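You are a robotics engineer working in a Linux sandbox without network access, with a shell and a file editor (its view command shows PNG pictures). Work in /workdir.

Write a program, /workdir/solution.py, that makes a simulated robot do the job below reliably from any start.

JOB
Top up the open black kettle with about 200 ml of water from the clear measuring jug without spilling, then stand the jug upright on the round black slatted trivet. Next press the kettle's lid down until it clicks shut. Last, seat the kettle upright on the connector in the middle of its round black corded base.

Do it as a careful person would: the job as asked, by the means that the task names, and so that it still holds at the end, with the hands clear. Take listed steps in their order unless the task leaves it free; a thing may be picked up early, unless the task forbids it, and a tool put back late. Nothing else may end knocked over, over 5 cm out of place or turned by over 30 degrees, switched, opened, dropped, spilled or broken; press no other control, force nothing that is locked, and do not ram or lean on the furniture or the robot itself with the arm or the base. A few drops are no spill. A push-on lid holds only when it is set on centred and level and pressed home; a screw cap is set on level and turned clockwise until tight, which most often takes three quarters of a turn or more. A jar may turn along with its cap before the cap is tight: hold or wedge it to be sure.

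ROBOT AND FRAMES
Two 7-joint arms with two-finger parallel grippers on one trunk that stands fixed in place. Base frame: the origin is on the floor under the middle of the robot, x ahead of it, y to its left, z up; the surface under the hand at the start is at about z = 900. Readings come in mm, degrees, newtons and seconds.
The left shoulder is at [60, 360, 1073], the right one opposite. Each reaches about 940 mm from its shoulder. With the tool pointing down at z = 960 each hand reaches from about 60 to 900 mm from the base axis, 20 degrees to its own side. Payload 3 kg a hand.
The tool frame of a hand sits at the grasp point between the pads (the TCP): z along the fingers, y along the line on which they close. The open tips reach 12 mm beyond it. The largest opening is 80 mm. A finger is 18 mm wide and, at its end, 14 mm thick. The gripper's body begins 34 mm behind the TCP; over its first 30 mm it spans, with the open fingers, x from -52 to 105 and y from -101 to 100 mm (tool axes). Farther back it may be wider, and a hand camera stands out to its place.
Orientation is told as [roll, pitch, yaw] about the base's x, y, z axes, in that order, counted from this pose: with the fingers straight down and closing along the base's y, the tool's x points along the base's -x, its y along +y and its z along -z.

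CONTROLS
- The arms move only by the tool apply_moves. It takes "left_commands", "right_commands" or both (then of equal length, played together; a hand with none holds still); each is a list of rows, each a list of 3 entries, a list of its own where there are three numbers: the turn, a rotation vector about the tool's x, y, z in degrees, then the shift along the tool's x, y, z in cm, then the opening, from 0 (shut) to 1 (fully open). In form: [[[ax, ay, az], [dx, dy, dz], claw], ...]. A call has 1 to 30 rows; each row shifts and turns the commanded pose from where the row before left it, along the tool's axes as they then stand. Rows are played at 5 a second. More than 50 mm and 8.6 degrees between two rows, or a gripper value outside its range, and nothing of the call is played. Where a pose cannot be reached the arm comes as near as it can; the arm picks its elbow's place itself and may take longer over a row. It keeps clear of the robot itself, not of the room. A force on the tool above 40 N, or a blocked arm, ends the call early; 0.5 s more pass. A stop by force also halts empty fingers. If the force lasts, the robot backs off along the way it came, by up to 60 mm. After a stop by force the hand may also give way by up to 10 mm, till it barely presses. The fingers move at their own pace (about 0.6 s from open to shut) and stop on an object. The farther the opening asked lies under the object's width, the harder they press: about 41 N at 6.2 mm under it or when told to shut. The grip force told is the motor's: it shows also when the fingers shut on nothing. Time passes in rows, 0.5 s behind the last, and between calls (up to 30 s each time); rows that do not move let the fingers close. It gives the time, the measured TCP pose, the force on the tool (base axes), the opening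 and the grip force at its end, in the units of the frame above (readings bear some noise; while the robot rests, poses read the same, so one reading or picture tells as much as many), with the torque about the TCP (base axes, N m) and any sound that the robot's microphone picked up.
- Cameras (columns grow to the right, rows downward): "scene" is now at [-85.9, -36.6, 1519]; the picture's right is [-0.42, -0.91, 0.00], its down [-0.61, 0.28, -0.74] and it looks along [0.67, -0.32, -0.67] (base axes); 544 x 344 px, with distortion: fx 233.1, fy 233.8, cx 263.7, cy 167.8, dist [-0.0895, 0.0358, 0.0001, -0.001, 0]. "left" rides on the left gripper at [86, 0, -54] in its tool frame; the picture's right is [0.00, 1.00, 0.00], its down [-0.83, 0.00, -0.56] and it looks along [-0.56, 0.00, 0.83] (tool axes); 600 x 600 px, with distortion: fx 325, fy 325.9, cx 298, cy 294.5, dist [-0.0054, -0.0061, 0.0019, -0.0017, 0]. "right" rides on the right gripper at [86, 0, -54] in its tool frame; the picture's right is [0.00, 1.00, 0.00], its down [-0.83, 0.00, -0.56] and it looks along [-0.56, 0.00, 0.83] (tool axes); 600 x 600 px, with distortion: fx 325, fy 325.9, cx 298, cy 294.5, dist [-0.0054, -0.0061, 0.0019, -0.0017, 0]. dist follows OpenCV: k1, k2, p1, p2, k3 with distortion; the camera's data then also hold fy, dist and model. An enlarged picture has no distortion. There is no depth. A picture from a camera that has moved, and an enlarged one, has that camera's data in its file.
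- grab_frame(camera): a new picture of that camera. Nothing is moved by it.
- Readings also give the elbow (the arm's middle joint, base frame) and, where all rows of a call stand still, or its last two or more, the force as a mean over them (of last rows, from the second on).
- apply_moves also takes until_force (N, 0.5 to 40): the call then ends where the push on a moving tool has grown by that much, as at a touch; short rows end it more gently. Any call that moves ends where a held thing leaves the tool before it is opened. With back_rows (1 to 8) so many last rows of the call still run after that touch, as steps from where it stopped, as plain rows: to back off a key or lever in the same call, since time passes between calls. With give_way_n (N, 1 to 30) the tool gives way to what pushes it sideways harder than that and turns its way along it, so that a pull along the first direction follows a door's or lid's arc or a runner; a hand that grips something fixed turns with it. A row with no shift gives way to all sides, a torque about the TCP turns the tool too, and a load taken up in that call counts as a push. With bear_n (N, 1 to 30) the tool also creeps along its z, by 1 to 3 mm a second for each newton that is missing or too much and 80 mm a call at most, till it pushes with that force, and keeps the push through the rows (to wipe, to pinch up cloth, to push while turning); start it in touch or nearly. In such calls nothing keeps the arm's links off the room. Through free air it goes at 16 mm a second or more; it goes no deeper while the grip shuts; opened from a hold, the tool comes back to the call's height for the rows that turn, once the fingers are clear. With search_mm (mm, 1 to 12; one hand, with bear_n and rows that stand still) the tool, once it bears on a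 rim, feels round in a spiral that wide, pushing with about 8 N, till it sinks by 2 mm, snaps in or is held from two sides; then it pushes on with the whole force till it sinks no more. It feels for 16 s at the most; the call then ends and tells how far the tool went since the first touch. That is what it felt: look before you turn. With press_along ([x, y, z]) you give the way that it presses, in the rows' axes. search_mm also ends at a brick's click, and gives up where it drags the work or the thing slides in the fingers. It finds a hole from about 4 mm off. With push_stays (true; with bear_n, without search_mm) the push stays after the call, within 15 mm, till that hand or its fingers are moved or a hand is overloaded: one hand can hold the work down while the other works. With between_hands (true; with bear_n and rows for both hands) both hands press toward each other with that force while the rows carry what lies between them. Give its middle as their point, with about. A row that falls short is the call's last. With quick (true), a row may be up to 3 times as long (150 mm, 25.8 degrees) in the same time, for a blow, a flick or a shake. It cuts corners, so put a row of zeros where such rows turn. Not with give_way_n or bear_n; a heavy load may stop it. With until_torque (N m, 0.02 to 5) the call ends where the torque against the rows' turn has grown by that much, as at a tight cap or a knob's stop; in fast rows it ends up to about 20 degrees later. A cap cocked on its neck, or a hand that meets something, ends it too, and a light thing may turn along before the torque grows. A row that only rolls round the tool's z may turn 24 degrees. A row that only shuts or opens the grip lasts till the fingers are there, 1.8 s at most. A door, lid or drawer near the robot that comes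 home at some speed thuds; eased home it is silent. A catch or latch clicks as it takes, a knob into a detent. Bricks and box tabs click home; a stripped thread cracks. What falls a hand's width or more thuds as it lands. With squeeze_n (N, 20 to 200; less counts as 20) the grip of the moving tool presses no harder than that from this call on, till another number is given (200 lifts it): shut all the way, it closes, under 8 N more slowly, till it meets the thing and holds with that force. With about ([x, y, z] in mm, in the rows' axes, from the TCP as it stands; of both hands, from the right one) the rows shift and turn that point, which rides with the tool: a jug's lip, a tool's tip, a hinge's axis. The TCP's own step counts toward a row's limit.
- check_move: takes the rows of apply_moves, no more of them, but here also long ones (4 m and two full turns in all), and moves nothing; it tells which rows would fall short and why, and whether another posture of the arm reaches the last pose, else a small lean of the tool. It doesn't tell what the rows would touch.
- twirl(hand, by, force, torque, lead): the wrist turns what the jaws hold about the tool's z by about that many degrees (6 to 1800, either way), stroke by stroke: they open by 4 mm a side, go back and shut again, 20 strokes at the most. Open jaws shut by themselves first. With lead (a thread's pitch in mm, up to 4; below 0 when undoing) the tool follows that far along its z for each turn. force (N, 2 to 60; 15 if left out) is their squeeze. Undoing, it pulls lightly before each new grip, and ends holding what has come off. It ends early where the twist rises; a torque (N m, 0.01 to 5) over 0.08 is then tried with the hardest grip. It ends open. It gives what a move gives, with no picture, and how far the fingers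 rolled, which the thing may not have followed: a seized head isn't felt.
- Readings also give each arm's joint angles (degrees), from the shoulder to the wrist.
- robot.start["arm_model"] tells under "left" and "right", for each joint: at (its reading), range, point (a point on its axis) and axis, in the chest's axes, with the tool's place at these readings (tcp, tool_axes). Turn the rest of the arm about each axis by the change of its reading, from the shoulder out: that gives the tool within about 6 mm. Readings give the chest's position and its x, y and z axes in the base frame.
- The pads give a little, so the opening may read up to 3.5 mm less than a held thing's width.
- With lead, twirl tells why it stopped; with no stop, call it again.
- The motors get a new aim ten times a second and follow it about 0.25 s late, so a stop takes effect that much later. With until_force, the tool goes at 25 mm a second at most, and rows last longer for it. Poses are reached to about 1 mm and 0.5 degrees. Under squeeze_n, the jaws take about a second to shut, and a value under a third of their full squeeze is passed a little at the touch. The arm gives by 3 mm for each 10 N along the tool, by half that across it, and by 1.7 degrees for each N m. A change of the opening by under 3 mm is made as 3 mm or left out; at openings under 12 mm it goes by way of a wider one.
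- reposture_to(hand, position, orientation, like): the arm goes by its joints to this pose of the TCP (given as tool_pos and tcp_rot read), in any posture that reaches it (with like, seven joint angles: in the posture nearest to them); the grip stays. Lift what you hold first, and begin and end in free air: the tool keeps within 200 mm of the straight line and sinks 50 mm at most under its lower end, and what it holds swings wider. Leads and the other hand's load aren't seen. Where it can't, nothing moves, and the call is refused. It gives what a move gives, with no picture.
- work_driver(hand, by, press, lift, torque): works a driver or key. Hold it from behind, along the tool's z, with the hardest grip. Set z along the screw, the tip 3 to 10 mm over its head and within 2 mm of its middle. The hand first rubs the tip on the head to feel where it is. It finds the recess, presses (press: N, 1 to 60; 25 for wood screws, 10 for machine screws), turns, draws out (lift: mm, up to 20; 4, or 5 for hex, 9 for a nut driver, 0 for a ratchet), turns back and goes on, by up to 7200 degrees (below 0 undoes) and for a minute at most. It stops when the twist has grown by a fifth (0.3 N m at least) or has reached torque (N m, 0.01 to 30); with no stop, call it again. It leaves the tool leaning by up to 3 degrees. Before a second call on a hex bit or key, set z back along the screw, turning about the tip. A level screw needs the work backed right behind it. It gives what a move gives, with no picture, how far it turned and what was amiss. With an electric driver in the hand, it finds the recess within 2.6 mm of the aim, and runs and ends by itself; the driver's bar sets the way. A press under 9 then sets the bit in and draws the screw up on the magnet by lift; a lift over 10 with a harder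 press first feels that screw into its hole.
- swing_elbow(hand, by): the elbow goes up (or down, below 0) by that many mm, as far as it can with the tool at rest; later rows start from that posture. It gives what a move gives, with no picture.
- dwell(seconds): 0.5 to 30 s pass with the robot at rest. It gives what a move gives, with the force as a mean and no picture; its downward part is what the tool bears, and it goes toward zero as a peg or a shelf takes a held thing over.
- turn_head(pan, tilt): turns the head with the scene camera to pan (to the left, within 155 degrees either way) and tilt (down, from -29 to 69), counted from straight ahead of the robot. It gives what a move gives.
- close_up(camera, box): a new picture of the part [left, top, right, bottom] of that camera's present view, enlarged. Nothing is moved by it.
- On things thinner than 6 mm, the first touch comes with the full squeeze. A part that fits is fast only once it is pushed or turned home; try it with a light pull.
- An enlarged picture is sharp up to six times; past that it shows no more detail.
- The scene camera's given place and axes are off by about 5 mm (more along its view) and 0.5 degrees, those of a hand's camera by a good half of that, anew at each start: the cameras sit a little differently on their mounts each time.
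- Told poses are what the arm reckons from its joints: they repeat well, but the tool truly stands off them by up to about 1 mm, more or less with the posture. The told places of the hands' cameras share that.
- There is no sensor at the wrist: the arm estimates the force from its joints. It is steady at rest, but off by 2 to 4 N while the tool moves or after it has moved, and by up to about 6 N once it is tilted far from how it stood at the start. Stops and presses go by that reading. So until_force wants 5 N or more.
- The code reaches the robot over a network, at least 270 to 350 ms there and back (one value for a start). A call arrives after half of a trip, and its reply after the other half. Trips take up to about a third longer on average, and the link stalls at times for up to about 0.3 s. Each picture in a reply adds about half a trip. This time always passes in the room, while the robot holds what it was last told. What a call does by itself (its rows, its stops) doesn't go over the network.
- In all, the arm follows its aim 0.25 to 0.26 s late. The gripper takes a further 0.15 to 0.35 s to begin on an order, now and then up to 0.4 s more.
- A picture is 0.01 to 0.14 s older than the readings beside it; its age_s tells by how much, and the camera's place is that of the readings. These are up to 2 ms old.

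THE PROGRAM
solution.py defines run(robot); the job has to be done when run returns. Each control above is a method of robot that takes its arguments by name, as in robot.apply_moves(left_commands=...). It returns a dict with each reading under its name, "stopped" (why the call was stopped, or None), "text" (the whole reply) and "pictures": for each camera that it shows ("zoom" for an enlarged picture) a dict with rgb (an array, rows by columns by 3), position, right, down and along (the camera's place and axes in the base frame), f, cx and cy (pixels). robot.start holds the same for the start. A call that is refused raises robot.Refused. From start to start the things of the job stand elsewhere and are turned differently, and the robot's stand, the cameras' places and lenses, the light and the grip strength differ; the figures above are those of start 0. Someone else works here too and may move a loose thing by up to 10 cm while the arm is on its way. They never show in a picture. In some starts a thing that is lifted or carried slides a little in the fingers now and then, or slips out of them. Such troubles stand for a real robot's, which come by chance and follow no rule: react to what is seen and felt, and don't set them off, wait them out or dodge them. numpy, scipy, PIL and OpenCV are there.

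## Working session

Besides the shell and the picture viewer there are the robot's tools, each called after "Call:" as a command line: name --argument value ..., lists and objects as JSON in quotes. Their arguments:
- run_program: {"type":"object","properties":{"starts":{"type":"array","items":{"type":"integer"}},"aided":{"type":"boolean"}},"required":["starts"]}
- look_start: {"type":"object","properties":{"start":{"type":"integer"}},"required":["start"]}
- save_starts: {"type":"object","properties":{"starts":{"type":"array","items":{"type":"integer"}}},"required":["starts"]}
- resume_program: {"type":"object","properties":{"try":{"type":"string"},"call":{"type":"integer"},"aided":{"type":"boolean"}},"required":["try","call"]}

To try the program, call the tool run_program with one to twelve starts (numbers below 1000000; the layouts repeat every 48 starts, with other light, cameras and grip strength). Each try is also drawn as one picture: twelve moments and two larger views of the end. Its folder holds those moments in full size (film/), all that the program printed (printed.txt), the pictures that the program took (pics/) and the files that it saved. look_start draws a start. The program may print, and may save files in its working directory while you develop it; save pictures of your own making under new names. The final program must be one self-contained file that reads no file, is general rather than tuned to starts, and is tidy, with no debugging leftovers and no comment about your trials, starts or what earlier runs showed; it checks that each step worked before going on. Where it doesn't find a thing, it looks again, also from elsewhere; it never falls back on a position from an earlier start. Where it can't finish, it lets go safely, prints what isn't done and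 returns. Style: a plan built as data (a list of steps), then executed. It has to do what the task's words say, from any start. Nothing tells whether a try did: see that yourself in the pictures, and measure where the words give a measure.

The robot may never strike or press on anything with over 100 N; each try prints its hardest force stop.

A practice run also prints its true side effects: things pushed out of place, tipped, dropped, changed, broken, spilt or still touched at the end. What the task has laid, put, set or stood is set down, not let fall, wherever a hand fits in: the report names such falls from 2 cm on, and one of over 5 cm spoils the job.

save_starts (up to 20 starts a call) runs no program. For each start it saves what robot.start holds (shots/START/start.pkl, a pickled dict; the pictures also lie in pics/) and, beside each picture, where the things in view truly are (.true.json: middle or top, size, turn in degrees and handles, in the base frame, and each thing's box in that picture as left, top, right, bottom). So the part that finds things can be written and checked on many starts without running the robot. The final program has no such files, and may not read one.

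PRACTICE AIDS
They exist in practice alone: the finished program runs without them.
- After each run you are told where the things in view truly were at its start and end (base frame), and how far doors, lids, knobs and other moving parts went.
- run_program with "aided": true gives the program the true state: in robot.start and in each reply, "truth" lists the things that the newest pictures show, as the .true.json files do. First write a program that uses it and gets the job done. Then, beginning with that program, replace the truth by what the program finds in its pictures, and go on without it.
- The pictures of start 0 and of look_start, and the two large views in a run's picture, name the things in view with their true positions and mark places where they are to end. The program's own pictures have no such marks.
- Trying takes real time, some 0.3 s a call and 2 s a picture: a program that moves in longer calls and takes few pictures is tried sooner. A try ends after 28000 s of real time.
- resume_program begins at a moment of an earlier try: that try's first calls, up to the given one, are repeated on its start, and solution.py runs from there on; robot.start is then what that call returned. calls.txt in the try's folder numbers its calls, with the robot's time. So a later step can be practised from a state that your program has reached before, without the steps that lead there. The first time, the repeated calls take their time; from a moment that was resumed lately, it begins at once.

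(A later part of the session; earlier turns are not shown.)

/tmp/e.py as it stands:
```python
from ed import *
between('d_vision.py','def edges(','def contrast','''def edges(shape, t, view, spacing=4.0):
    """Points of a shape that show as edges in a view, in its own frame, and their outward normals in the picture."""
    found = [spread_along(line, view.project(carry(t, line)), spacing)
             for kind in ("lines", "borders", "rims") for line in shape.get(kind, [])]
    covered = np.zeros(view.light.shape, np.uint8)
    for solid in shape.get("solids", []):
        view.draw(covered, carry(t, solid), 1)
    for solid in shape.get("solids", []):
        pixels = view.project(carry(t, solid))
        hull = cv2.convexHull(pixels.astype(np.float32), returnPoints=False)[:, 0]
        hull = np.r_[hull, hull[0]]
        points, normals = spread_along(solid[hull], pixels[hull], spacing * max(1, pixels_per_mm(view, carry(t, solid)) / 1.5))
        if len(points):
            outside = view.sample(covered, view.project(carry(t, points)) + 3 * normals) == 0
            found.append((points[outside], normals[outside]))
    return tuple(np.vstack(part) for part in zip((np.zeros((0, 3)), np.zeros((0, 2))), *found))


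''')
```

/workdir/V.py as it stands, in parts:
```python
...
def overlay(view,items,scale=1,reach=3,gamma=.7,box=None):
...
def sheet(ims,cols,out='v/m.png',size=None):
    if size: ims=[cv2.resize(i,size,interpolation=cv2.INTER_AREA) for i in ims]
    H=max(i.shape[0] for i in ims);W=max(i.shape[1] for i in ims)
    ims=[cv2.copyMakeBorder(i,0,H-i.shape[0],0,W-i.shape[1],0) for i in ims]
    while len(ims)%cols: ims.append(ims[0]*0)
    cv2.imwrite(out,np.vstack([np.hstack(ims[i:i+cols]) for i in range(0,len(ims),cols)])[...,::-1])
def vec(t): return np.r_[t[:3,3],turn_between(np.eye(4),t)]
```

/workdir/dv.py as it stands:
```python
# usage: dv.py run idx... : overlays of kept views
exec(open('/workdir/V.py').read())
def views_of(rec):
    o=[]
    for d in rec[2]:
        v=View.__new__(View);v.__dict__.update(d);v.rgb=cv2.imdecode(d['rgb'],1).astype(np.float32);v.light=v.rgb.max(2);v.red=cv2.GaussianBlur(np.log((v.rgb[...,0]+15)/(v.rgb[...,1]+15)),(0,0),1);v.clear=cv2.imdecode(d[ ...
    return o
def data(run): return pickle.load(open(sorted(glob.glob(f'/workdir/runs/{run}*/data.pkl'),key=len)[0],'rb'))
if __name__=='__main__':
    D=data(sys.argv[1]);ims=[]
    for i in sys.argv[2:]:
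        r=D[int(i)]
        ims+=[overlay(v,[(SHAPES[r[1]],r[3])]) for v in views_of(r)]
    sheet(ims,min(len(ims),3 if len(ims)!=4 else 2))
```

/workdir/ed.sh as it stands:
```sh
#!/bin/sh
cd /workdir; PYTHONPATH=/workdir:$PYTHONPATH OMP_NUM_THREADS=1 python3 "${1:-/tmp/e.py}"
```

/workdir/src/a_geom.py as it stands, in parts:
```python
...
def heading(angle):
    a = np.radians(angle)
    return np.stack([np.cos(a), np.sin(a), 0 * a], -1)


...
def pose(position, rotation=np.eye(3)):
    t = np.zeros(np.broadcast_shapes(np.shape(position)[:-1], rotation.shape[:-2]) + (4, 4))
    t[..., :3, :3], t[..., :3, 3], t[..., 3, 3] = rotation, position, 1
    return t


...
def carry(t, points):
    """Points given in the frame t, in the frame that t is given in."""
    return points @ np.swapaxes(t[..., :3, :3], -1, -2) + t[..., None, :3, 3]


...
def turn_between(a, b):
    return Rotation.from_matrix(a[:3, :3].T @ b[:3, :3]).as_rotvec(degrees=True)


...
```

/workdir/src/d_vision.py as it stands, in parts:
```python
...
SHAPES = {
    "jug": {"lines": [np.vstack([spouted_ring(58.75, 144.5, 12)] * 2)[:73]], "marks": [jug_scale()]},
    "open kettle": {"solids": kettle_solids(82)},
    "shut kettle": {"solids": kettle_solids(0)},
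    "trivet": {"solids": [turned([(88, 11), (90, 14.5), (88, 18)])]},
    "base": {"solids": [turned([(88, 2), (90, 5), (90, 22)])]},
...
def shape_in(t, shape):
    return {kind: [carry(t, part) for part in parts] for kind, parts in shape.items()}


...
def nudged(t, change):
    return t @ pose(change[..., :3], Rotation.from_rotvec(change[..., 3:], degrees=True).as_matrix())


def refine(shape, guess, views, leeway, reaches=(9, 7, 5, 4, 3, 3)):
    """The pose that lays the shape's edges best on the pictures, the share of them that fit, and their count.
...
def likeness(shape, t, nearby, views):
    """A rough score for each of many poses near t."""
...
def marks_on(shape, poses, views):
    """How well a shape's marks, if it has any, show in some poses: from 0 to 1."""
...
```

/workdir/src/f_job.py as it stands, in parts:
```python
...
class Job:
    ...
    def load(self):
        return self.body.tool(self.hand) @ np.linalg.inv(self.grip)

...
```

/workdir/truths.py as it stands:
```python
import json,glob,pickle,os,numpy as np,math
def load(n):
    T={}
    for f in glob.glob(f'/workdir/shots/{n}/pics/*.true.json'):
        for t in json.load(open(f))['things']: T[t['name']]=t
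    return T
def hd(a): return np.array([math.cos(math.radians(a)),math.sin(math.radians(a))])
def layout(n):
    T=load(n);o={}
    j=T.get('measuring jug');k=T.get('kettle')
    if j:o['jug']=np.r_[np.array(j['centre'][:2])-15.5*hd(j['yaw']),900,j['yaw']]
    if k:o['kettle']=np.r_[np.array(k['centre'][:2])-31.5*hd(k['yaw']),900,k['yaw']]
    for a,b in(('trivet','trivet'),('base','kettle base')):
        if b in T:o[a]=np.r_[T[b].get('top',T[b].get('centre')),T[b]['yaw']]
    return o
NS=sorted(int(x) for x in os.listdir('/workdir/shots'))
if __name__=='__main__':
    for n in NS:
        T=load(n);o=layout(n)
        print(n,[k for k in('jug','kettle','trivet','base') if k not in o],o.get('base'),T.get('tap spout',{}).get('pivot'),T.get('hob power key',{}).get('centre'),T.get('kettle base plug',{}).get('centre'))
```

```bash
cd /workdir && ls -la /tmp/kc.pkl; cat V.py; cat tk.py | head -40; cat th.py
```

```text
-rw-r--r-- 1 agent agent 12642870 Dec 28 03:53 /tmp/kc.pkl
import pickle,time,sys,glob
for f in('a_geom','b_arm','c_things','d_vision'): exec(open(f'/workdir/src/{f}.py').read())
from truths import layout,NS,load
np.set_printoptions(suppress=True,precision=1,linewidth=200)
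def overlay(view,items,scale=1,reach=3,gamma=.7,box=None):
    im=(255*(view.rgb/255).clip(0,1)**gamma).astype(np.uint8);im[view.clear==0]=im[view.clear==0]//2+np.uint8([0,0,60])
    im=cv2.resize(im,None,fx=scale,fy=scale,interpolation=cv2.INTER_CUBIC)
    for shape,t in items:
        p,n,f,c=matches(shape,t,view,reach);u=view.project(carry(t,p))
        for a,b,n_,k in zip(u,f,n,c):
            ok=k>.3 and abs((a-b)@n_)<2
            cv2.circle(im,tuple(((a+.5)*scale-.5).round().astype(int).tolist()),1,(0,255,0) if ok else (255,0,255),-1)
    return im
def sheet(ims,cols,out='v/m.png',size=None):
    if size: ims=[cv2.resize(i,size,interpolation=cv2.INTER_AREA) for i in ims]
    H=max(i.shape[0] for i in ims);W=max(i.shape[1] for i in ims)
    ims=[cv2.copyMakeBorder(i,0,H-i.shape[0],0,W-i.shape[1],0) for i in ims]
    while len(ims)%cols: ims.append(ims[0]*0)
    cv2.imwrite(out,np.vstack([np.hstack(ims[i:i+cols]) for i in range(0,len(ims),cols)])[...,::-1])
def vec(t): return np.r_[t[:3,3],turn_between(np.eye(4),t)]
from V import *
ims=[]
for n in(0,3):
    a=pickle.load(open(f'runs/013_start{n}/data.pkl','rb'));T=load(n);key={0:np.array([524,-490]),3:np.array([574,-390])}[n];print(key)
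    X,Y=np.meshgrid(np.arange(-350,560,1.0),np.arange(1150,-500,-1.0),indexing='ij');P=np.stack([X+key[0],Y+key[1],900+0*X],-1)
    out=None
    for k,h in(('r','right'),('l','left')):
        m,_=true_mount([a[k],a['start'][h]],80);v=View(a[k],m);im=v.sample(v.rgb,v.project(P))
        out=im if out is None else np.where((Y>450)[...,None],im,out)
    out=np.ascontiguousarray((255*(out/255)**.7).astype(np.uint8)[::-1])
    for x in range(-300,560,100): cv2.line(out,(0,559-x),(1650,559-x),(0,255,0),1);cv2.putText(out,str(x),(0,559-x),0,.6,(0,0,255),2)
    for y in range(-400,1150,100): cv2.line(out,(1150-y,0),(1150-y,910),(0,255,0),1);cv2.putText(out,str(y),(1150-y,900),0,.6,(0,0,255),2)
    ims.append(out)
sheet(ims,1)
# replay in-hand fits: th.py kind run...
import sys,re;A=sys.argv[1:];sys.argv=['x']
exec(open('/workdir/dv.py').read().split("if __name__")[0])
def nums(s): return np.array(re.findall(r'-?\d+\.?\d*',s),float)
for run in A[1:]:
    D=data(run);L=open(glob.glob(f'/workdir/runs/{run}*/log.txt')[0]).read().split('\n');new=True;print(run)
    for l,m in zip(L,L[1:]):
        if 'took' in l: new=True
        if 'in_hand '+A[0] not in l or 'true [' not in l: continue
        i=int(nums(m)[0]);r=D[i];tr=nums(l.split('true')[1])
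        if new: taken=grip=r[4];new=False
        t0=time.time();t,s=in_hand(SHAPES[r[1]],PLAY[A[0]],taken,grip,r[5],views_of(r));grip=np.linalg.inv(t)@r[5]
        c=carry(t,np.array([[15.5,0,72.5] if A[0]=='jug' else [31.5,0,98]]))[0];tc=tr[:2]+(15.5 if A[0]=='jug' else 31.5)*heading(tr[3])[:2]
        P=pose(taken[:3,3]);d=np.linalg.inv(r[5]@np.linalg.inv(taken)@P)@t@P
        print(' #%d'%i,'lean %.1f (old %.1f) true %.0f'%(lean(t),lean(r[3]),tr[4]),'dxy',c[:2]-tc,'dyaw %.1f'%wrap(place_of(t)[3]-tr[3]),'%.2f'%s,'marks %.2f'%marks_on(SHAPES[r[1]],t,views_of(r)),vec(d),'%.1fs'%(time.time()-t0))
```

```bash
cd /workdir && cp -r src old/src4 && cat > tk3.py <<'EOF'
# in-hand variants against the logged results
import sys,re,os;A=sys.argv[1:];sys.argv=['x']
exec(open('/workdir/dv.py').read().split("if __name__")[0])
C=pickle.load(open('/tmp/kc.pkl','rb'))
def likeliest(shape, around, spread, views, count):
    poses = nudged(around, np.random.default_rng(0).normal(size=(count, 6)) * spread)
    return poses[(likeness(shape, around, poses, views) + 0.3 * marks_on(shape, poses, views)).argmax()]
def in_hand2(shape, play, slip, taken, grip, tool, views):
    pivot = pose(taken[:3, 3])
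    shape = shape_in(np.linalg.inv(pivot), shape)
    first, last = (tool @ np.linalg.inv(g) @ pivot for g in (taken, grip))
    slip=np.array(slip)
    tried=[(0.0,last)]+[(0.02,likeliest(shape,t,[0,0,0,0,14,0],views,300)) for t in (first,last)]
    for sag in (0,-8,-18):
        t=likeliest(shape,nudged(first,np.array([0,0,0,0,sag,0.])),slip,views,6000)
        tried.append((0.04,likeliest(shape,t,slip/3,views,2000)))
    fits = []
    for doubt, guess in tried:
        t, share, _ = refine(shape, guess, views, np.maximum(play, [1, 1, 1, 0.4, 0.4, 0.4]), (10, 7, 5, 4, 3))
        change = np.r_[(np.linalg.inv(guess) @ t)[:3, 3], turn_between(guess, t)] * np.sign(play)
        fits.append((share + marks_on(shape, t, views) - doubt, nudged(guess, change) @ np.linalg.inv(pivot), share))
    return max(fits, key=lambda fit: fit[0])[1:],[round(f[2],2) for f in fits]
play=eval(A[0]);E=[]
for name,new,taken,r,tr in C:
    V=views_of(r);P=pose(taken[:3,3])
    if new: grip=taken
    t0=time.time();(t,s),al=in_hand2(SHAPES[r[1]],play,[4,1,0,3.5,4,5],taken,grip,r[5],V);grip=np.linalg.inv(t)@r[5]
    d=np.linalg.inv(r[5]@np.linalg.inv(taken)@P)@t@P
    so=refine(SHAPES[r[1]],r[3],V,[.01]*6,(3,))[1]
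    e=''
    if tr is not None:
        tc=tr[:2]+31.5*heading(tr[3])[:2];c=[carry(x,np.array([[31.5,0,98]]))[0][:2]-tc for x in(t,r[3])];E.append(c);e='err %s old %s'%tuple(c)
    print(name[5:],'%.2f (%.2f)'%(s,so),vec(d),'d',t[:2,3]-r[3][:2,3],e,'%.0fs'%(time.time()-t0),flush=True)
print(np.sqrt((np.array(E)**2).sum(-1).mean(0)))
EOF
OMP_NUM_THREADS=1 PYTHONPATH=/workdir:$PYTHONPATH python3 tk3.py '[3,2,1,3,3,3]' > /tmp/a.out 2>&1 &
cd /workdir; OMP_NUM_THREADS=1 PYTHONPATH=/workdir:$PYTHONPATH python3 tk3.py '[1.8,1,0,1.5,3,1.5]' > /tmp/b.out 2>&1; wait; cut -c1-140 /tmp/a.out | tr -s ' '; tail -1 /tmp/b.out
```

```text
17#23 0.87 (0.73) [-1.1 1.1 3.2 1.1 -2. 1.7] d [-0.3 0.2] err [-0. -1.4] old [-0.2 -1.3] 2s
17#26 0.68 (0.65) [ 1.2 0.1 3.2 2.9 -4.4 2.3] d [ 1.5 -0.7] err [ 0.5 -1.1] old [-3.4 -4.6] 1s
17#27 0.72 (0.65) [ 1.1 0.2 3.2 2.6 -4.9 3. ] d [ 0.5 -0.2] err [-1.2 -1.4] old [-4.5 -4.8] 1s
34#27 0.95 (0.81) [-0.8 0.2 2.2 0.6 0.6 0.1] d [-0.1 0. ] err [-0.5 -0. ] old [-0.4 -0.1] 2s
34#30 0.82 (0.69) [1.3 0.1 3. 0.2 1.2 0.7] d [-0.8 -0.4] err [-0.4 0.2] old [-0.3 0.4] 2s
34#31 0.83 (0.70) [ 0.4 1.3 3.2 0.9 -0. 1.8] d [-1.1 -0.6] err [-0.9 -0.8] old [-1.1 -0.2] 2s
49#25 0.92 (0.93) [ 1.4 0.2 -0.1 0.5 1.7 0.6] d [ 0. -0.2] err [-0.5 1.7] old [-0.6 1.6] 1s
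49#28 0.74 (0.64) [-2.1 0.3 3. -0.4 1. 0.1] d [0.1 0. ] err [ 1.8 -0.3] old [ 1.5 -0.2] 2s
49#29 0.76 (0.62) [-3.4 0.5 4. 0. 1. 0.2] d [-0.6 0.1] err [1.8 0.5] old [1.5 0.6] 2s
54#25 0.90 (0.85) [1. 1.4 0.8 0.9 0.8 1.3] d [-0.1 -0.4] err [-0.9 -0.3] old [-0.5 -0.3] 1s
54#28 0.76 (0.73) [2.2 0.7 2. 0.8 1.5 0.3] d [-0.1 -0. ] err [ 0.4 -0.4] old [ 0.5 -0.4] 2s
54#29 0.79 (0.74) [1.3 0.5 2.2 1. 1.5 0.8] d [-0.1 -0.1] err [0.7 0.5] old [0.7 0.5] 2s
60#27 0.82 (0.80) [-0.6 -0.7 0.6 0.3 0.8 -1. ] d [-0. -0.] err [-0.7 -0.8] old [-0.8 -0.8] 2s
60#30 0.77 (0.75) [ 1. -0.5 0.6 -0.4 1.3 0. ] d [0. 0.4] err [-0.8 0.4] old [-0.5 0.4] 2s
60#31 0.74 (0.73) [ 0.7 -0.4 0.9 -0.5 1.5 -0.2] d [0.7 0.6] err [-0. 0.6] old [0. 0.3] 2s
68#25 0.90 (0.87) [ 2.4 0.9 1.2 0.2 1.1 -0.2] d [ 0. -0.1] err [ 0.3 -0. ] old [ 0.4 -0.1] 2s
68#28 0.80 (0.80) [1.2 2.3 2.3 0.1 0.4 0.6] d [-0.8 -0.4] err [1.2 0.8] old [1.2 1.1] 2s
68#29 0.80 (0.74) [ 0.7 3. 2.2 0.2 -0.1 0.7] d [-1.1 -0.3] err [0.7 1.1] old [0.7 1.4] 2s
87#25 0.81 (0.42) [-0.7 -0.5 1.2 5.5 -6.6 6. ] d [ 2.6 -30.7] err [ 1.6 -1.1] old [-2. 12.9] 2s
87#28 0.81 (0.40) [ 2.6 3.3 1.9 3.3 -5. 4.4] d [26.5 16.8] err [0.6 0.7] old [-10. -7.7] 2s
87#29 0.78 (0.42) [ 3.3 3.3 1.2 3.1 -4.4 4.8] d [24.5 17.1] err [-0.2 0.8] old [-9.1 -7.9] 2s
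87#33 0.79 (0.77) [ 5.3 0.2 0.3 -0.8 4. -2.4] d [-0. 2.4] err [0.2 4. ] old [0.3 2.9] 2s
87#36 0.79 (0.78) [ 4.8 0.4 1.5 0.2 3.2 -2.9] d [0.3 0.2] err [1.5 1.5] old [1.1 1.3] 2s
87#37 0.83 (0.81) [ 3.4 0.4 2.4 0.4 3. -2.8] d [-1.1 -0. ] err [2.3 1.8] old [1.6 1. ] 2s
92#27 0.83 (0.81) [-0.2 0.3 0.9 -0.3 1.1 -0.9] d [-0.1 0.1] err [-0.6 -1.6] old [-0.5 -1.6] 2s
92#30 0.66 (0.68) [ 3. 1.4 1. -0.2 0.7 2. ] d [-0.4 0.6] err [ 0.8 -0.3] old [ 0.5 -0.8] 2s
92#31 0.76 (0.70) [ 3.4 0.3 1.5 1.9 -0.6 1.3] d [-1.5 -7.1] err [-0.5 -2.3] old [-0.1 0.4] 2s
110#25 0.88 (0.88) [ 2.4 0.4 -0.5 -0.4 1.7 -1.2] d [ 0.2 -0.2] 2s
110#28 0.82 (0.71) [-2.8 2.5 1. -0.5 3.4 2.5] d [0.2 3.3] 2s
110#29 0.76 (0.69) [-4.1 1.7 1.8 0.8 2.4 2.4] d [-0.7 0.1] 2s
111#25 0.81 (0.85) [ 2.1 0.9 -0.4 0.2 1.4 -0.4] d [-0.5 -0. ] 2s
111#28 0.81 (0.76) [ 2. 0.4 0.7 -0.2 1.4 0.3] d [0.8 0.3] 2s
111#29 0.78 (0.73) [1.9 0.6 1. 0.1 0.8 0.7] d [0.2 0.4] 2s
112#23 0.83 (0.78) [ 0.4 -0.4 1.3 2.7 -4.4 3.5] d [-0. -0.] 2s
112#26 0.55 (0.56) [ 5.6 -0.9 2.9 2.9 -9.1 3.2] d [-3.4 1. ] 2s
112#27 0.59 (0.69) [ 5.8 0.7 1.6 3. -11.2 4.3] d [-6.5 -5.2] 2s
114#25 0.93 (0.90) [ 1.7 -1.9 0.2 5.7 -8.1 4.5] d [-0.5 -2. ] 2s
114#28 0.78 (0.58) [ 0.8 2.3 2.3 4.9 -7. 10.7] d [ 0.4 -0. ] 2s
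114#29 0.75 (0.54) [-0.6 2.6 3.1 5.2 -7.8 10.7] d [-0.4 -0. ] 2s
117#30 0.86 (0.85) [ 0.4 1.7 0.8 4.9 -3. 8.4] d [0.3 2.9] 1s
118#25 0.92 (0.91) [-1.2 0.8 0.7 0.4 0.2 -0.5] d [0. 0.1] 2s
118#28 0.79 (0.76) [-0.3 0.5 1.2 0.6 2.3 0.3] d [-0.3 -0. ] 2s
118#29 0.76 (0.66) [0.4 1.8 2.5 0.9 2.6 1.6] d [-0.1 0.2] 2s
119#23 0.91 (0.86) [ 0.6 1. 1. 0.3 1.3 -0.5] d [-0.1 0.7] 2s
119#26 0.49 (0.48) [ 2. 1.5 0.7 0.8 -0.3 2.1] d [-0.8 -2.6] 1s
119#27 0.53 (0.48) [ 2. 1.1 0.2 0.7 -0.7 3. ] d [-1.2 -3.6] 1s
121#23 0.84 (0.76) [-1.7 1. 1.9 -0.9 -4.6 -0.6] d [0. 0.1] 2s
121#26 0.71 (0.55) [-3.8 -1.3 2.6 -1.5 -8.6 -4.2] d [-4.1 -2.7] 2s
121#27 0.68 (0.57) [-4.7 -1.6 2.9 -1.4 -8.9 -4.3] d [-4. -2.7] 2s
121#28 0.75 (0.78) [ -5.1 -1.3 -1.1 -3.4 -11.8 -3.2] d [25.5 6.5] 2s
121#29 0.78 (0.78) [ -0.2 -1.6 -1.1 -0.3 -13.3 0.2] d [18.6 2.6] 2s
123#23 0.88 (0.84) [ 0.3 -1.1 0.9 0.3 1. -0.6] d [-0.1 -0.1] 2s
123#26 0.83 (0.77) [ 0.8 -1. 2.1 0.4 1.1 -0.6] d [-1. -0.3] 2s
123#27 0.80 (0.69) [ 1.1 -0.4 3.2 0.4 0.7 -0.7] d [-1.3 -0.6] 2s
124#23 0.86 (0.82) [-0.8 -1.2 0.2 0.3 0.3 -0.3] d [0.5 1.5] 2s
124#27 0.80 (0.80) [-2.8 -2.4 -0.2 0.8 0.7 0.2] d [-0.4 -0.5] 2s
124#28 0.83 (0.81) [-3.3 -2.7 0. 0.7 0.6 -0. ] d [-0.3 -0.4] 2s
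126#25 0.89 (0.88) [ 0.5 -0.4 0.5 -0.3 0.9 -1.5] d [ 0. -0.] 2s
126#28 0.72 (0.66) [ 0.2 -0.7 0.8 1.5 0.1 -0.7] d [ -2.5 -14.1] 2s
126#29 0.76 (0.64) [ 2.2 -0.2 2.8 1.6 1.1 0. ] d [ -2.3 -13.6] 2s
127#23 0.86 (0.79) [ 0.6 0.9 1.9 0.3 1.1 -0.4] d [-0.7 -0.1] 2s
127#26 0.72 (0.60) [ 2.9 1.1 2.6 0.5 2.1 -0.3] d [-2.6 -2.7] 2s
127#27 0.70 (0.67) [3. 2.5 2.3 0.6 1.3 0.7] d [-1.5 -0.1] 2s
[1.6 4.7]
[1.8 4.7]
```

```bash
cd /workdir && cat > /tmp/s.py <<'EOF'
import sys;sys.argv=['x','[3,2,1,3,3,3]']
s=open('/workdir/tk3.py').read().split("play=eval")[0];exec(s)
ims=[]
for name,new,taken,r,tr in C:
    if name in('start126#28','start119#26','start112#27'):
        V=views_of(r);(t,s),al=in_hand2(SHAPES[r[1]],[3,2,1,3,3,3],[4,1,0,3.5,4,5],taken,taken,r[5],V);print(name,s,al)
        ims+=[overlay(v,[(SHAPES[r[1]],t)],gamma=.5) for v in V]
sheet([ims[i] for i in(0,2,4,1,3,5)],3,size=(500,500))
EOF
./ed.sh /tmp/s.py
```

```text
start112#27 0.5797872340425532 [np.float64(0.32), np.float64(0.5), np.float64(0.5), np.float64(0.52), np.float64(0.58), np.float64(0.58)]
start119#26 0.44565217391304346 [np.float64(0.38), np.float64(0.27), np.float64(0.27), np.float64(0.45), np.float64(0.35), np.float64(0.42)]
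start126#28 0.7115384615384616 [np.float64(0.71), np.float64(0.69), np.float64(0.69), np.float64(0.57), np.float64(0.69), np.float64(0.65)]
```

View /workdir/v/m.png

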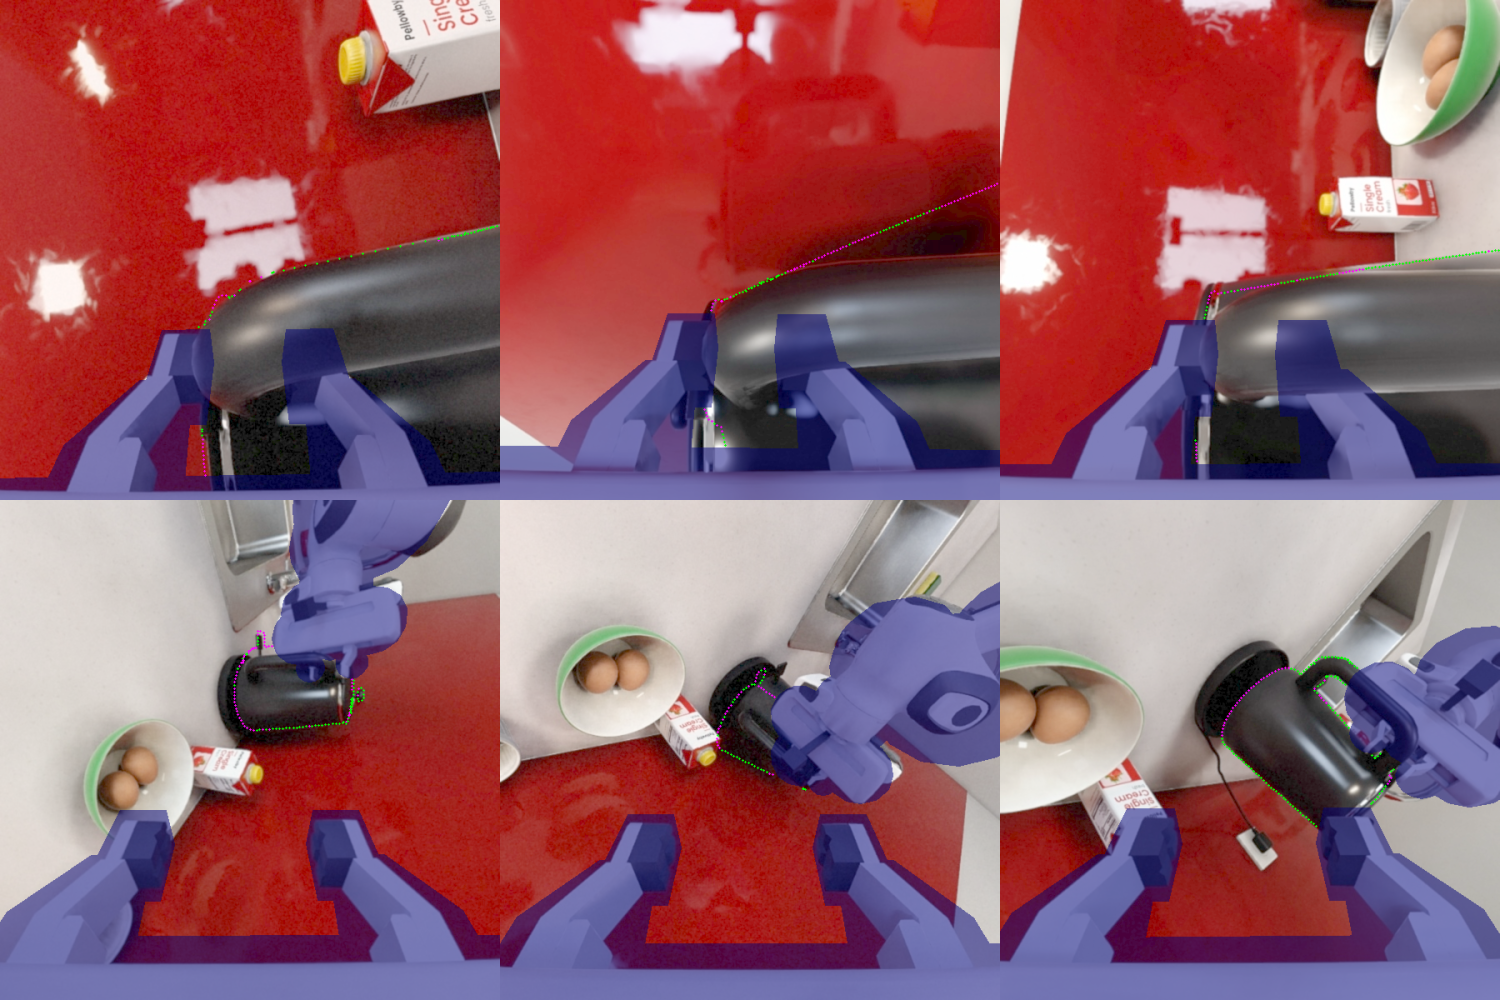

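```bash
cd /workdir && for s in 123 119; do echo "#### $s"; grep -v '^     #' runs/030*start$s/log.txt | sed -n '/== seat/,$p' | cut -c1-170 | sed 's/true None//' | tr -s ' '| head -48; done; cat tb.py; ls runs/030_start123
```

```text
#### 123
== seat the kettle on its base t 196.1 call 72
 watch left base [ 840. 418. 1151.] 7.5s
 search base [931. 394.4 908.1 4.9] 0.97 144 | [945. 429.9 901.6 1.1] 0.48 134 err 
 arranged ['kettle'] 0.9s ('kettle', 'left', [81.0, 0.0, 179.0], [-0.4, -0.9, -0.0], 'ease 13.9 cost 0.6', [896.0, 344.0, 925.0, 168.0, 0.0])
 watch right kettle [ 445. 20. 1255.] 5.5s
 search shut kettle [423.4 129.4 179.7] 0.75 414 | [421.9 129.8 32.4] 0.54 412 err 
 confirmed kettle [423.4 129.4 900. 179.7 0. ] 
 took kettle 24.6 41.1 F [2.4, -0.3, -9.8]
 in_hand kettle [427.2 128.9 941.4 179. -1.4] roll 0.3 0.89 moved [ 0.2 -0.7 0. 0.3 1. -0.4] 
 watch right base [ 739. -20. 1215.] 6.1s
 still base 0.95 64 by 5.0
 stays base True [930.8 394.2 0.1] 
 advanced [931.1 393.5 965. 167.1 0.2] [ 11. 32. -6. 86. -103. 62. 31.] w 24.6
 still base 0.93 42 by 5.2
 stays base True [930.8 394.2 0.1] 
 in_hand kettle [932. 393.6 965.6 167.2 -0.3] roll -0.1 0.82 moved [ 0.8 -0.7 -0. 0.3 1.4 -0.3] 
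 in_hand kettle [930.7 391.3 949.4 167.1 2.6] roll -4.7 0.77 moved [ 1.9 -0.1 -0. 0.2 1.4 -0.5] 
 let go [932.2 392.1 922.4 167.1 2.5] F [0.6, 0.0, 2.7] call 106
 search shut kettle [931.8 378.3 162.7] 0.51 371 | [949.8 386.5 30.8] 0.50 303 err 
 confirmed kettle [931.8 378.3 924.9 162.7 -0. ] 
 seated [931.7 381.1 923.3 164.5 0.3] lean 0.6 0.62 346 base [930.8 394.2] None
== take the hands clear t 271.0 call 110
end t 287.1
#### 119
== seat the kettle on its base t 191.1 call 67
 watch left base [ 821. 270. 1152.] 6.2s
 search base [908.8 219. 903.2 1.5] 0.93 140 | [920.6 239.3 901.6 2. ] 0.50 134 err 
 arranged ['kettle'] 0.5s ('kettle', 'left', [81.0, 0.0, 179.0], [-0.4, 0.9, 0.0], 'ease 7.1 cost 0.8', [849.0, 214.0, 919.0, -109.0, 0.0])
 watch right kettle [ 491. -40. 1256.] 4.1s
 search shut kettle [432.3 58.8 -60.7] 0.69 384 | [432.2 56.7 97.2] 0.49 383 err 
 confirmed kettle [432. 58.5 900. -60.6 0. ] 
 took kettle 24.8 34.1 F [-0.7, -0.8, -15.2]
 in_hand kettle [432.6 63.6 943.3 -61.2 -1.9] roll 0.2 0.88 moved [ 0.6 0.9 0. 0.2 1.1 -0.5] 
 watch right base [ 716. -193. 1209.] 6.3s
 still base 0.86 63 by 6.3
 stays base True [909.3 219.2 0. ] 
 advanced [ 908.9 220.1 959.8 -109.4 -0.3] [ 10. 36. 8. 78. -136. 33. -133.] w 24.8
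 still base 0.93 41 by 6.4
 stays base True [909.3 219.2 0. ] 
 in_hand kettle [ 906.8 217.6 960.3 -109.6 -0.6] roll -1.4 0.50 moved [ 4.7 3.3 -0.1 -1. 1.5 -0.7] 
 in_hand kettle [ 907. 218.3 943. -109.8 -0.1] roll 1.4 0.46 moved [ 5.6 3.7 -0.1 -1.8 1.6 -0.9] 
 ! apply_moves stopped in row 14 (left hand): the force on the tool changed by as much as was asked; the commanded pose now lies on the row's line, as far along as the 
 let go [ 908.9 216.7 921.1 -110.1 -0.8] F [1.0, 0.3, -12.1] call 100
 search shut kettle [ 899.9 217.7 -111.1] 0.71 282 | [898. 212.3 93.6] 0.62 317 err 
 confirmed kettle [ 899.9 217.7 918.9 -111.1 0. ] 
 seated [ 897.2 216.6 918.8 -110.8 0.9] lean 1.2 0.70 271 base [909.3 219.2] None
== take the hands clear t 267.0 call 104
end t 282.5
import sys,re;sys.argv=['x']
exec(open('/workdir/dv.py').read().split("if __name__")[0])
import os
if not os.path.exists('/tmp/bases.pkl'):
    C=[]
    for f in sorted(glob.glob('runs/02[5-9]*/data.pkl')+glob.glob('runs/03*/data.pkl')):
        n=int(f.split('start')[1].split('/')[0]);D=pickle.load(open(f,'rb'))
        if n%48 in (13,26,29,40): continue
        a=[i for i,r in enumerate(D) if r[:2]==('search','base') and len(r[2])==1];b=[i for i,r in enumerate(D) if r[:2]==('stays','base')]
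        if a and b and a[0]<b[0]: C.append((n,D[a[0]],D[b[0]]))
    pickle.dump(C,open('/tmp/bases.pkl','wb'))
C=pickle.load(open('/tmp/bases.pkl','rb'))
def err(t,n):
    b=layout(n%48)['base'];e=carry(t,np.array([[0,0,17.]]))[0]-b[:3];return '%5.1f %5.1f %4.1f L%.1f'%(*e,lean(t))
def ringed(r,z): return np.vstack([ring(r,z,60)]*2)[:61][::-1]
S0=SHAPES['base'];S1={**S0,'rims':[ringed(90,22)]}
def fit(S,g,V): return max((settle(S,LEEWAY['base'],t,V) for t in (pose([*g[:2,3],900]),)),key=merit)
if __name__=='__main__':
  for n,a,b in C:
    va,vb=views_of(a),views_of(b);d=unit(a[3][:3,3]-va[0].pose[:3,3])
    o=[fit(S,a[3],V) for S,V in((S0,va),(S1,va),(S0,va+vb),(S1,va+vb))]
    print('%3d z%.0f slope %.0f'%(n,layout(n%48)['base'][2],np.degrees(np.arcsin(-d[2]))),' | '.join(err(t,n)+' %.2f'%s for t,s,c in o))
calls.txt
data.pkl
film
film.png
log.txt
pics
printed.txt
solution.py
```

```bash
cd /workdir && ./ed.sh tb.py | tr -s ' '; sed -n 1,40p truths.py
```

```text
 10 z917 slope 72 0.8 0.0 2.1 L1.5 0.91 | 0.6 0.4 1.7 L0.8 0.91 | 0.6 -0.1 -0.9 L1.0 0.90 | 0.7 0.3 -0.6 L0.9 0.90
 17 z923 slope 58 -1.5 -2.1 -0.8 L4.6 0.91 | -1.0 -2.1 -0.4 L4.1 0.86 | -1.7 -2.0 -0.3 L4.5 0.91 | 0.4 -1.7 0.1 L3.7 0.86
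 4 z917 slope 71 -0.8 -1.0 1.1 L0.6 0.99 | -1.0 -1.0 0.7 L1.1 0.99 | -0.8 -1.4 -0.4 L1.7 0.99 | -1.0 -0.9 0.1 L1.2 0.96
 17 z923 slope 57 -1.3 -1.9 -0.7 L4.7 0.94 | 0.1 -1.6 0.6 L3.5 0.86 | -1.1 -1.8 -1.1 L4.8 0.94 | 1.0 -1.6 -0.5 L3.7 0.87
 34 z920 slope 56 -2.4 -1.3 1.2 L3.8 0.93 | -2.1 -1.4 1.4 L3.5 0.87 | -2.3 -1.4 1.3 L3.7 0.92 | -0.1 -1.5 1.3 L2.8 0.83
 49 z917 slope 71 2.1 2.1 0.5 L0.3 0.95 | 2.3 2.5 0.3 L0.6 0.95 | 1.9 1.3 0.2 L1.2 0.94 | 2.1 2.4 0.8 L0.6 0.91
 54 z917 slope 70 0.3 -0.5 0.8 L0.3 0.99 | -0.1 -0.6 0.4 L0.4 0.99 | 0.6 -0.8 -1.1 L0.9 0.99 | 0.0 -0.6 -0.6 L0.9 0.94
 60 z917 slope 57 -2.0 1.1 0.9 L3.0 0.88 | -1.7 1.0 0.9 L2.9 0.79 | -1.8 1.3 0.6 L2.6 0.86 | -1.1 1.1 0.3 L2.1 0.77
 68 z920 slope 71 2.2 0.5 2.2 L2.3 0.97 | 1.8 0.6 1.4 L2.9 0.97 | 1.8 0.3 0.7 L3.2 0.90 | 1.8 0.7 1.0 L2.7 0.91
 87 z917 slope 57 -0.3 0.3 2.9 L1.8 0.97 | -0.1 0.2 3.1 L1.6 0.89 | 0.1 0.0 1.7 L2.2 0.96 | 0.2 0.4 2.5 L1.1 0.87
 92 z923 slope 56 2.8 -1.2 0.3 L3.2 0.92 | -0.6 -1.0 -0.3 L3.8 0.83 | -2.4 -1.2 -1.6 L5.3 0.87 | 0.4 -1.4 -1.9 L4.1 0.85
110 z917 slope 71 0.9 0.5 1.7 L0.4 0.99 | 0.4 0.6 1.7 L0.8 0.98 | 1.4 0.1 -0.3 L0.8 0.99 | 1.0 0.6 0.4 L0.8 0.94
111 z917 slope 57 -2.6 -0.4 1.0 L1.1 0.83 | -2.5 -0.5 1.4 L0.9 0.77 | -2.2 -0.5 0.1 L1.2 0.86 | -1.5 -0.6 0.3 L0.5 0.78
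112 z917 slope 56 0.6 -0.4 1.4 L2.9 0.87 | 0.9 -0.5 1.3 L2.8 0.80 | 1.1 -0.5 0.2 L3.6 0.86 | 1.1 -0.5 0.6 L3.0 0.79
114 z917 slope 85 1.3 0.9 3.1 L1.3 0.89 | 1.3 0.6 3.2 L2.3 0.92 | 0.4 0.6 1.8 L3.4 0.84 | 0.4 0.9 1.7 L3.2 0.79
118 z917 slope 57 -1.0 0.7 0.0 L1.2 0.91 | -1.2 0.3 0.4 L1.0 0.90 | -1.2 0.6 0.2 L1.6 0.88 | -1.0 0.2 0.5 L1.3 0.85
119 z917 slope 70 2.9 -0.7 2.7 L1.4 0.92 | 2.9 -0.6 2.7 L1.4 0.92 | 2.6 -0.7 0.6 L3.7 0.89 | 2.6 -0.6 1.5 L2.8 0.87
121 z917 slope 56 -2.7 -1.0 -0.7 L2.0 0.82 | -2.6 -1.1 -0.7 L1.8 0.73 | -3.1 -1.2 0.3 L1.3 0.79 | -2.8 -1.3 0.1 L1.3 0.72
123 z924 slope 72 1.4 2.0 1.2 L4.9 0.97 | 1.3 1.6 1.9 L5.6 0.96 | 1.0 1.8 -0.3 L5.6 0.96 | 1.4 1.9 1.2 L5.0 0.91
124 z920 slope 56 -2.6 0.8 1.2 L1.1 0.94 | -5.6 3.5 0.4 L2.9 0.88 | -1.4 -1.8 -3.4 L0.7 0.90 | -0.2 -1.0 -2.4 L1.7 0.81
126 z917 slope 57 -1.4 -0.3 -0.7 L0.9 0.97 | -1.1 -0.3 -0.5 L0.5 0.92 | -1.2 -0.4 -1.0 L1.1 0.96 | -0.5 -0.4 -1.2 L0.7 0.88
127 z917 slope 57 -2.0 -3.3 0.2 L3.0 0.89 | -1.7 -3.5 0.2 L3.1 0.81 | -2.2 -3.0 1.0 L1.7 0.89 | -1.1 -3.1 0.9 L1.1 0.81
import json,glob,pickle,os,numpy as np,math
def load(n):
    T={}
    for f in glob.glob(f'/workdir/shots/{n}/pics/*.true.json'):
        for t in json.load(open(f))['things']: T[t['name']]=t
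    return T
def hd(a): return np.array([math.cos(math.radians(a)),math.sin(math.radians(a))])
def layout(n):
    T=load(n);o={}
    j=T.get('measuring jug');k=T.get('kettle')
    if j:o['jug']=np.r_[np.array(j['centre'][:2])-15.5*hd(j['yaw']),900,j['yaw']]
    if k:o['kettle']=np.r_[np.array(k['centre'][:2])-31.5*hd(k['yaw']),900,k['yaw']]
    for a,b in(('trivet','trivet'),('base','kettle base')):
        if b in T:o[a]=np.r_[T[b].get('top',T[b].get('centre')),T[b]['yaw']]
    return o
NS=sorted(int(x) for x in os.listdir('/workdir/shots'))
if __name__=='__main__':
    for n in NS:
        T=load(n);o=layout(n)
        print(n,[k for k in('jug','kettle','trivet','base') if k not in o],o.get('base'),T.get('tap spout',{}).get('pivot'),T.get('hob power key',{}).get('centre'),T.get('kettle base plug',{}).get('centre'))
```

```bash
cd /workdir && grep -v '^     #' runs/029*start87/log.txt | sed -n '/== seat/,$p' | cut -c1-200 | tr -s ' '| sed -n '12,42p'; cat runs/029_start87/printed.txt | tail -5; python3 - <<'EOF'
import json
T=json.load(open('/workdir/shots/0/pics/000_scene.true.json'))
for t in T['things']:
    if 'kettle' in t['name']: print({k:v for k,v in t.items() if k!='box'})
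EOF
```

```text
 stays base True [911.2 341.5 -0. ] true [911. 341. 911. 0. 0.]
 advanced [ 910.8 340.7 958.9 -145.7 0.1] [ 20. 26. -24. 99. 139. 56. -61.] w 27.6
 still base 0.93 60 by 3.6
 stays base True [911.2 341.5 -0. ] true [911. 341. 911. 0. 0.]
 in_hand kettle [ 910.2 336. 958.4 -147.4 0.5] roll 0.5 0.42 moved [ 2. 3.4 0.6 0.7 -15.6 -1.5] true [ 918.1 348.2 946. -140. 10. ]
 in_hand kettle [ 911. 343.8 944.9 -147.3 -2.2] roll -0.5 0.50 moved [ 1.7 4.5 0.5 0.7 -15.3 -1.1] true [ 915.1 352.2 927. -140. 12. ]
 let go [ 911.5 342.2 915.8 -147.4 -2.4] F [0.3, -1.7, -8.5] call 121
 search shut kettle [ 935.7 354.3 -140.2] 0.51 534 | [ 954.4 323.3 -157.1] 0.45 510 err [ 1.6 2. -0.2]
TROUBLE the kettle is not where it was call 125
 ! posture off [ 5.9 -2.6 -6.3 98.4 83.9 92.3 -12.7] [ 8. -0.4 -7.7 0.4 -0.5 -0.8 0.3]
 search shut kettle [ 948.1 349.9 -139.8] 0.75 116 | [ 883.6 331.1 -158.3] 0.60 117 err [13.9 -2.4 0.2]
== seat the kettle on its base t 349.7 call 135
 arranged ['kettle'] 0.4s ('kettle', 'left', [81.0, 0.0, 179.0], [-0.4, 0.9, 0.0], 'ease 13.9 cost 0.3', [857.0, 367.0, 919.0, -140.0, 0.0])
 watch right kettle [ 812. 34. 1186.] 13.6s
 search shut kettle [ 932.5 358.1 -137. ] 0.55 440 | [930.8 356.5 31.1] 0.55 390 err [-1.6 5.9 3. ]
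 confirmed kettle [ 932.5 358.1 919.4 -137. -0. ] true [ 934.1 352.2 910. -140. 4. ]
 took kettle 23.9 33.1 F [-0.6, -1.8, -15.5]
 in_hand kettle [ 940. 359.9 966.8 -139.1 -3.9] roll -0.1 0.78 moved [ 5.1 0.3 0. -0.2 3.5 -2.3] true [ 935.1 352.2 956. -140. 4. ]
 watch right base [ 699. 90. 1095.] 7.8s
 still base 0.91 67 by 5.3
 stays base True [911.2 341.5 -0. ] true [911. 341. 911. 0. 0.]
 advanced [ 910. 341.9 959.9 -150.9 0.1] [ 16. 26. -21. 97. 128. 50. -37.] w 23.9
 still base 0.90 60 by 5.1
 stays base True [911.2 341.5 -0. ] true [911. 341. 911. 0. 0.]
 in_hand kettle [ 910.6 339.6 959.6 -151.3 0.3] roll 0.3 0.79 moved [ 5.1 0.6 0. 0.2 3.2 -2.8] true [ 909.6 339.3 958. -151. 1. ]
 in_hand kettle [ 912.6 340.6 945.2 -150.7 -2.7] roll 0.7 0.82 moved [ 5.8 1. -0. 0.8 4.1 -1.9] true [ 906.8 337.8 938. -152. 2. ]
 ! apply_moves stopped in row 14 (left hand): the force on the tool changed by as much as was asked; the commanded pose now lies on the row's line, as far along as the tool got []
 let go [ 911.7 341.7 919.2 -150.7 -2.4] F [1.0, -1.4, -7.7] call 161
 search shut kettle [ 913.4 344.6 -156.5] 0.60 433 | [913.2 344.1 43.6] 0.56 384 err [ 6.6 5.8 -4.5]
 confirmed kettle [ 910.2 342.4 919.4 -151. -1.8] true [ 906.8 338.8 916. -152. 0. ]
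 seated [ 907.8 340.9 920.2 -151. -0.1] lean 0.3 0.60 418 base [911.2 341.5] true [ 906.8 338.8 916. -152. 0. ] [911. 341. 911. 0. 0.]
Poured about 192 ml.
Trouble while trying to seat the kettle on its base: the kettle is not where it was.
Done.
{'name': 'kettle', 'centre': [372.0, 39.0, 998.0], 'size': [219.0, 156.0, 196.0], 'yaw': -48.0, 'tilt': 0, 'foot_top_z': [900.0, 1096.0], 'handles': [[434.0, -30.0, 1013.0]]}
{'name': 'kettle lid', 'centre': [387.0, 24.0, 1156.0], 'handles': [[400.0, 8.0, 1176.0]], 'moves': 'turns', 'axis': [0.75, 0.67, 0.0], 'pivot': [392.0, 17.0, 1099.0], 'now': 81.8, 'shut_open': [0.0, 82.0]}
{'name': 'kettle base', 'top': [804.0, 193.0, 917.0], 'size': [20.0, 20.0], 'yaw': 18.0}
```

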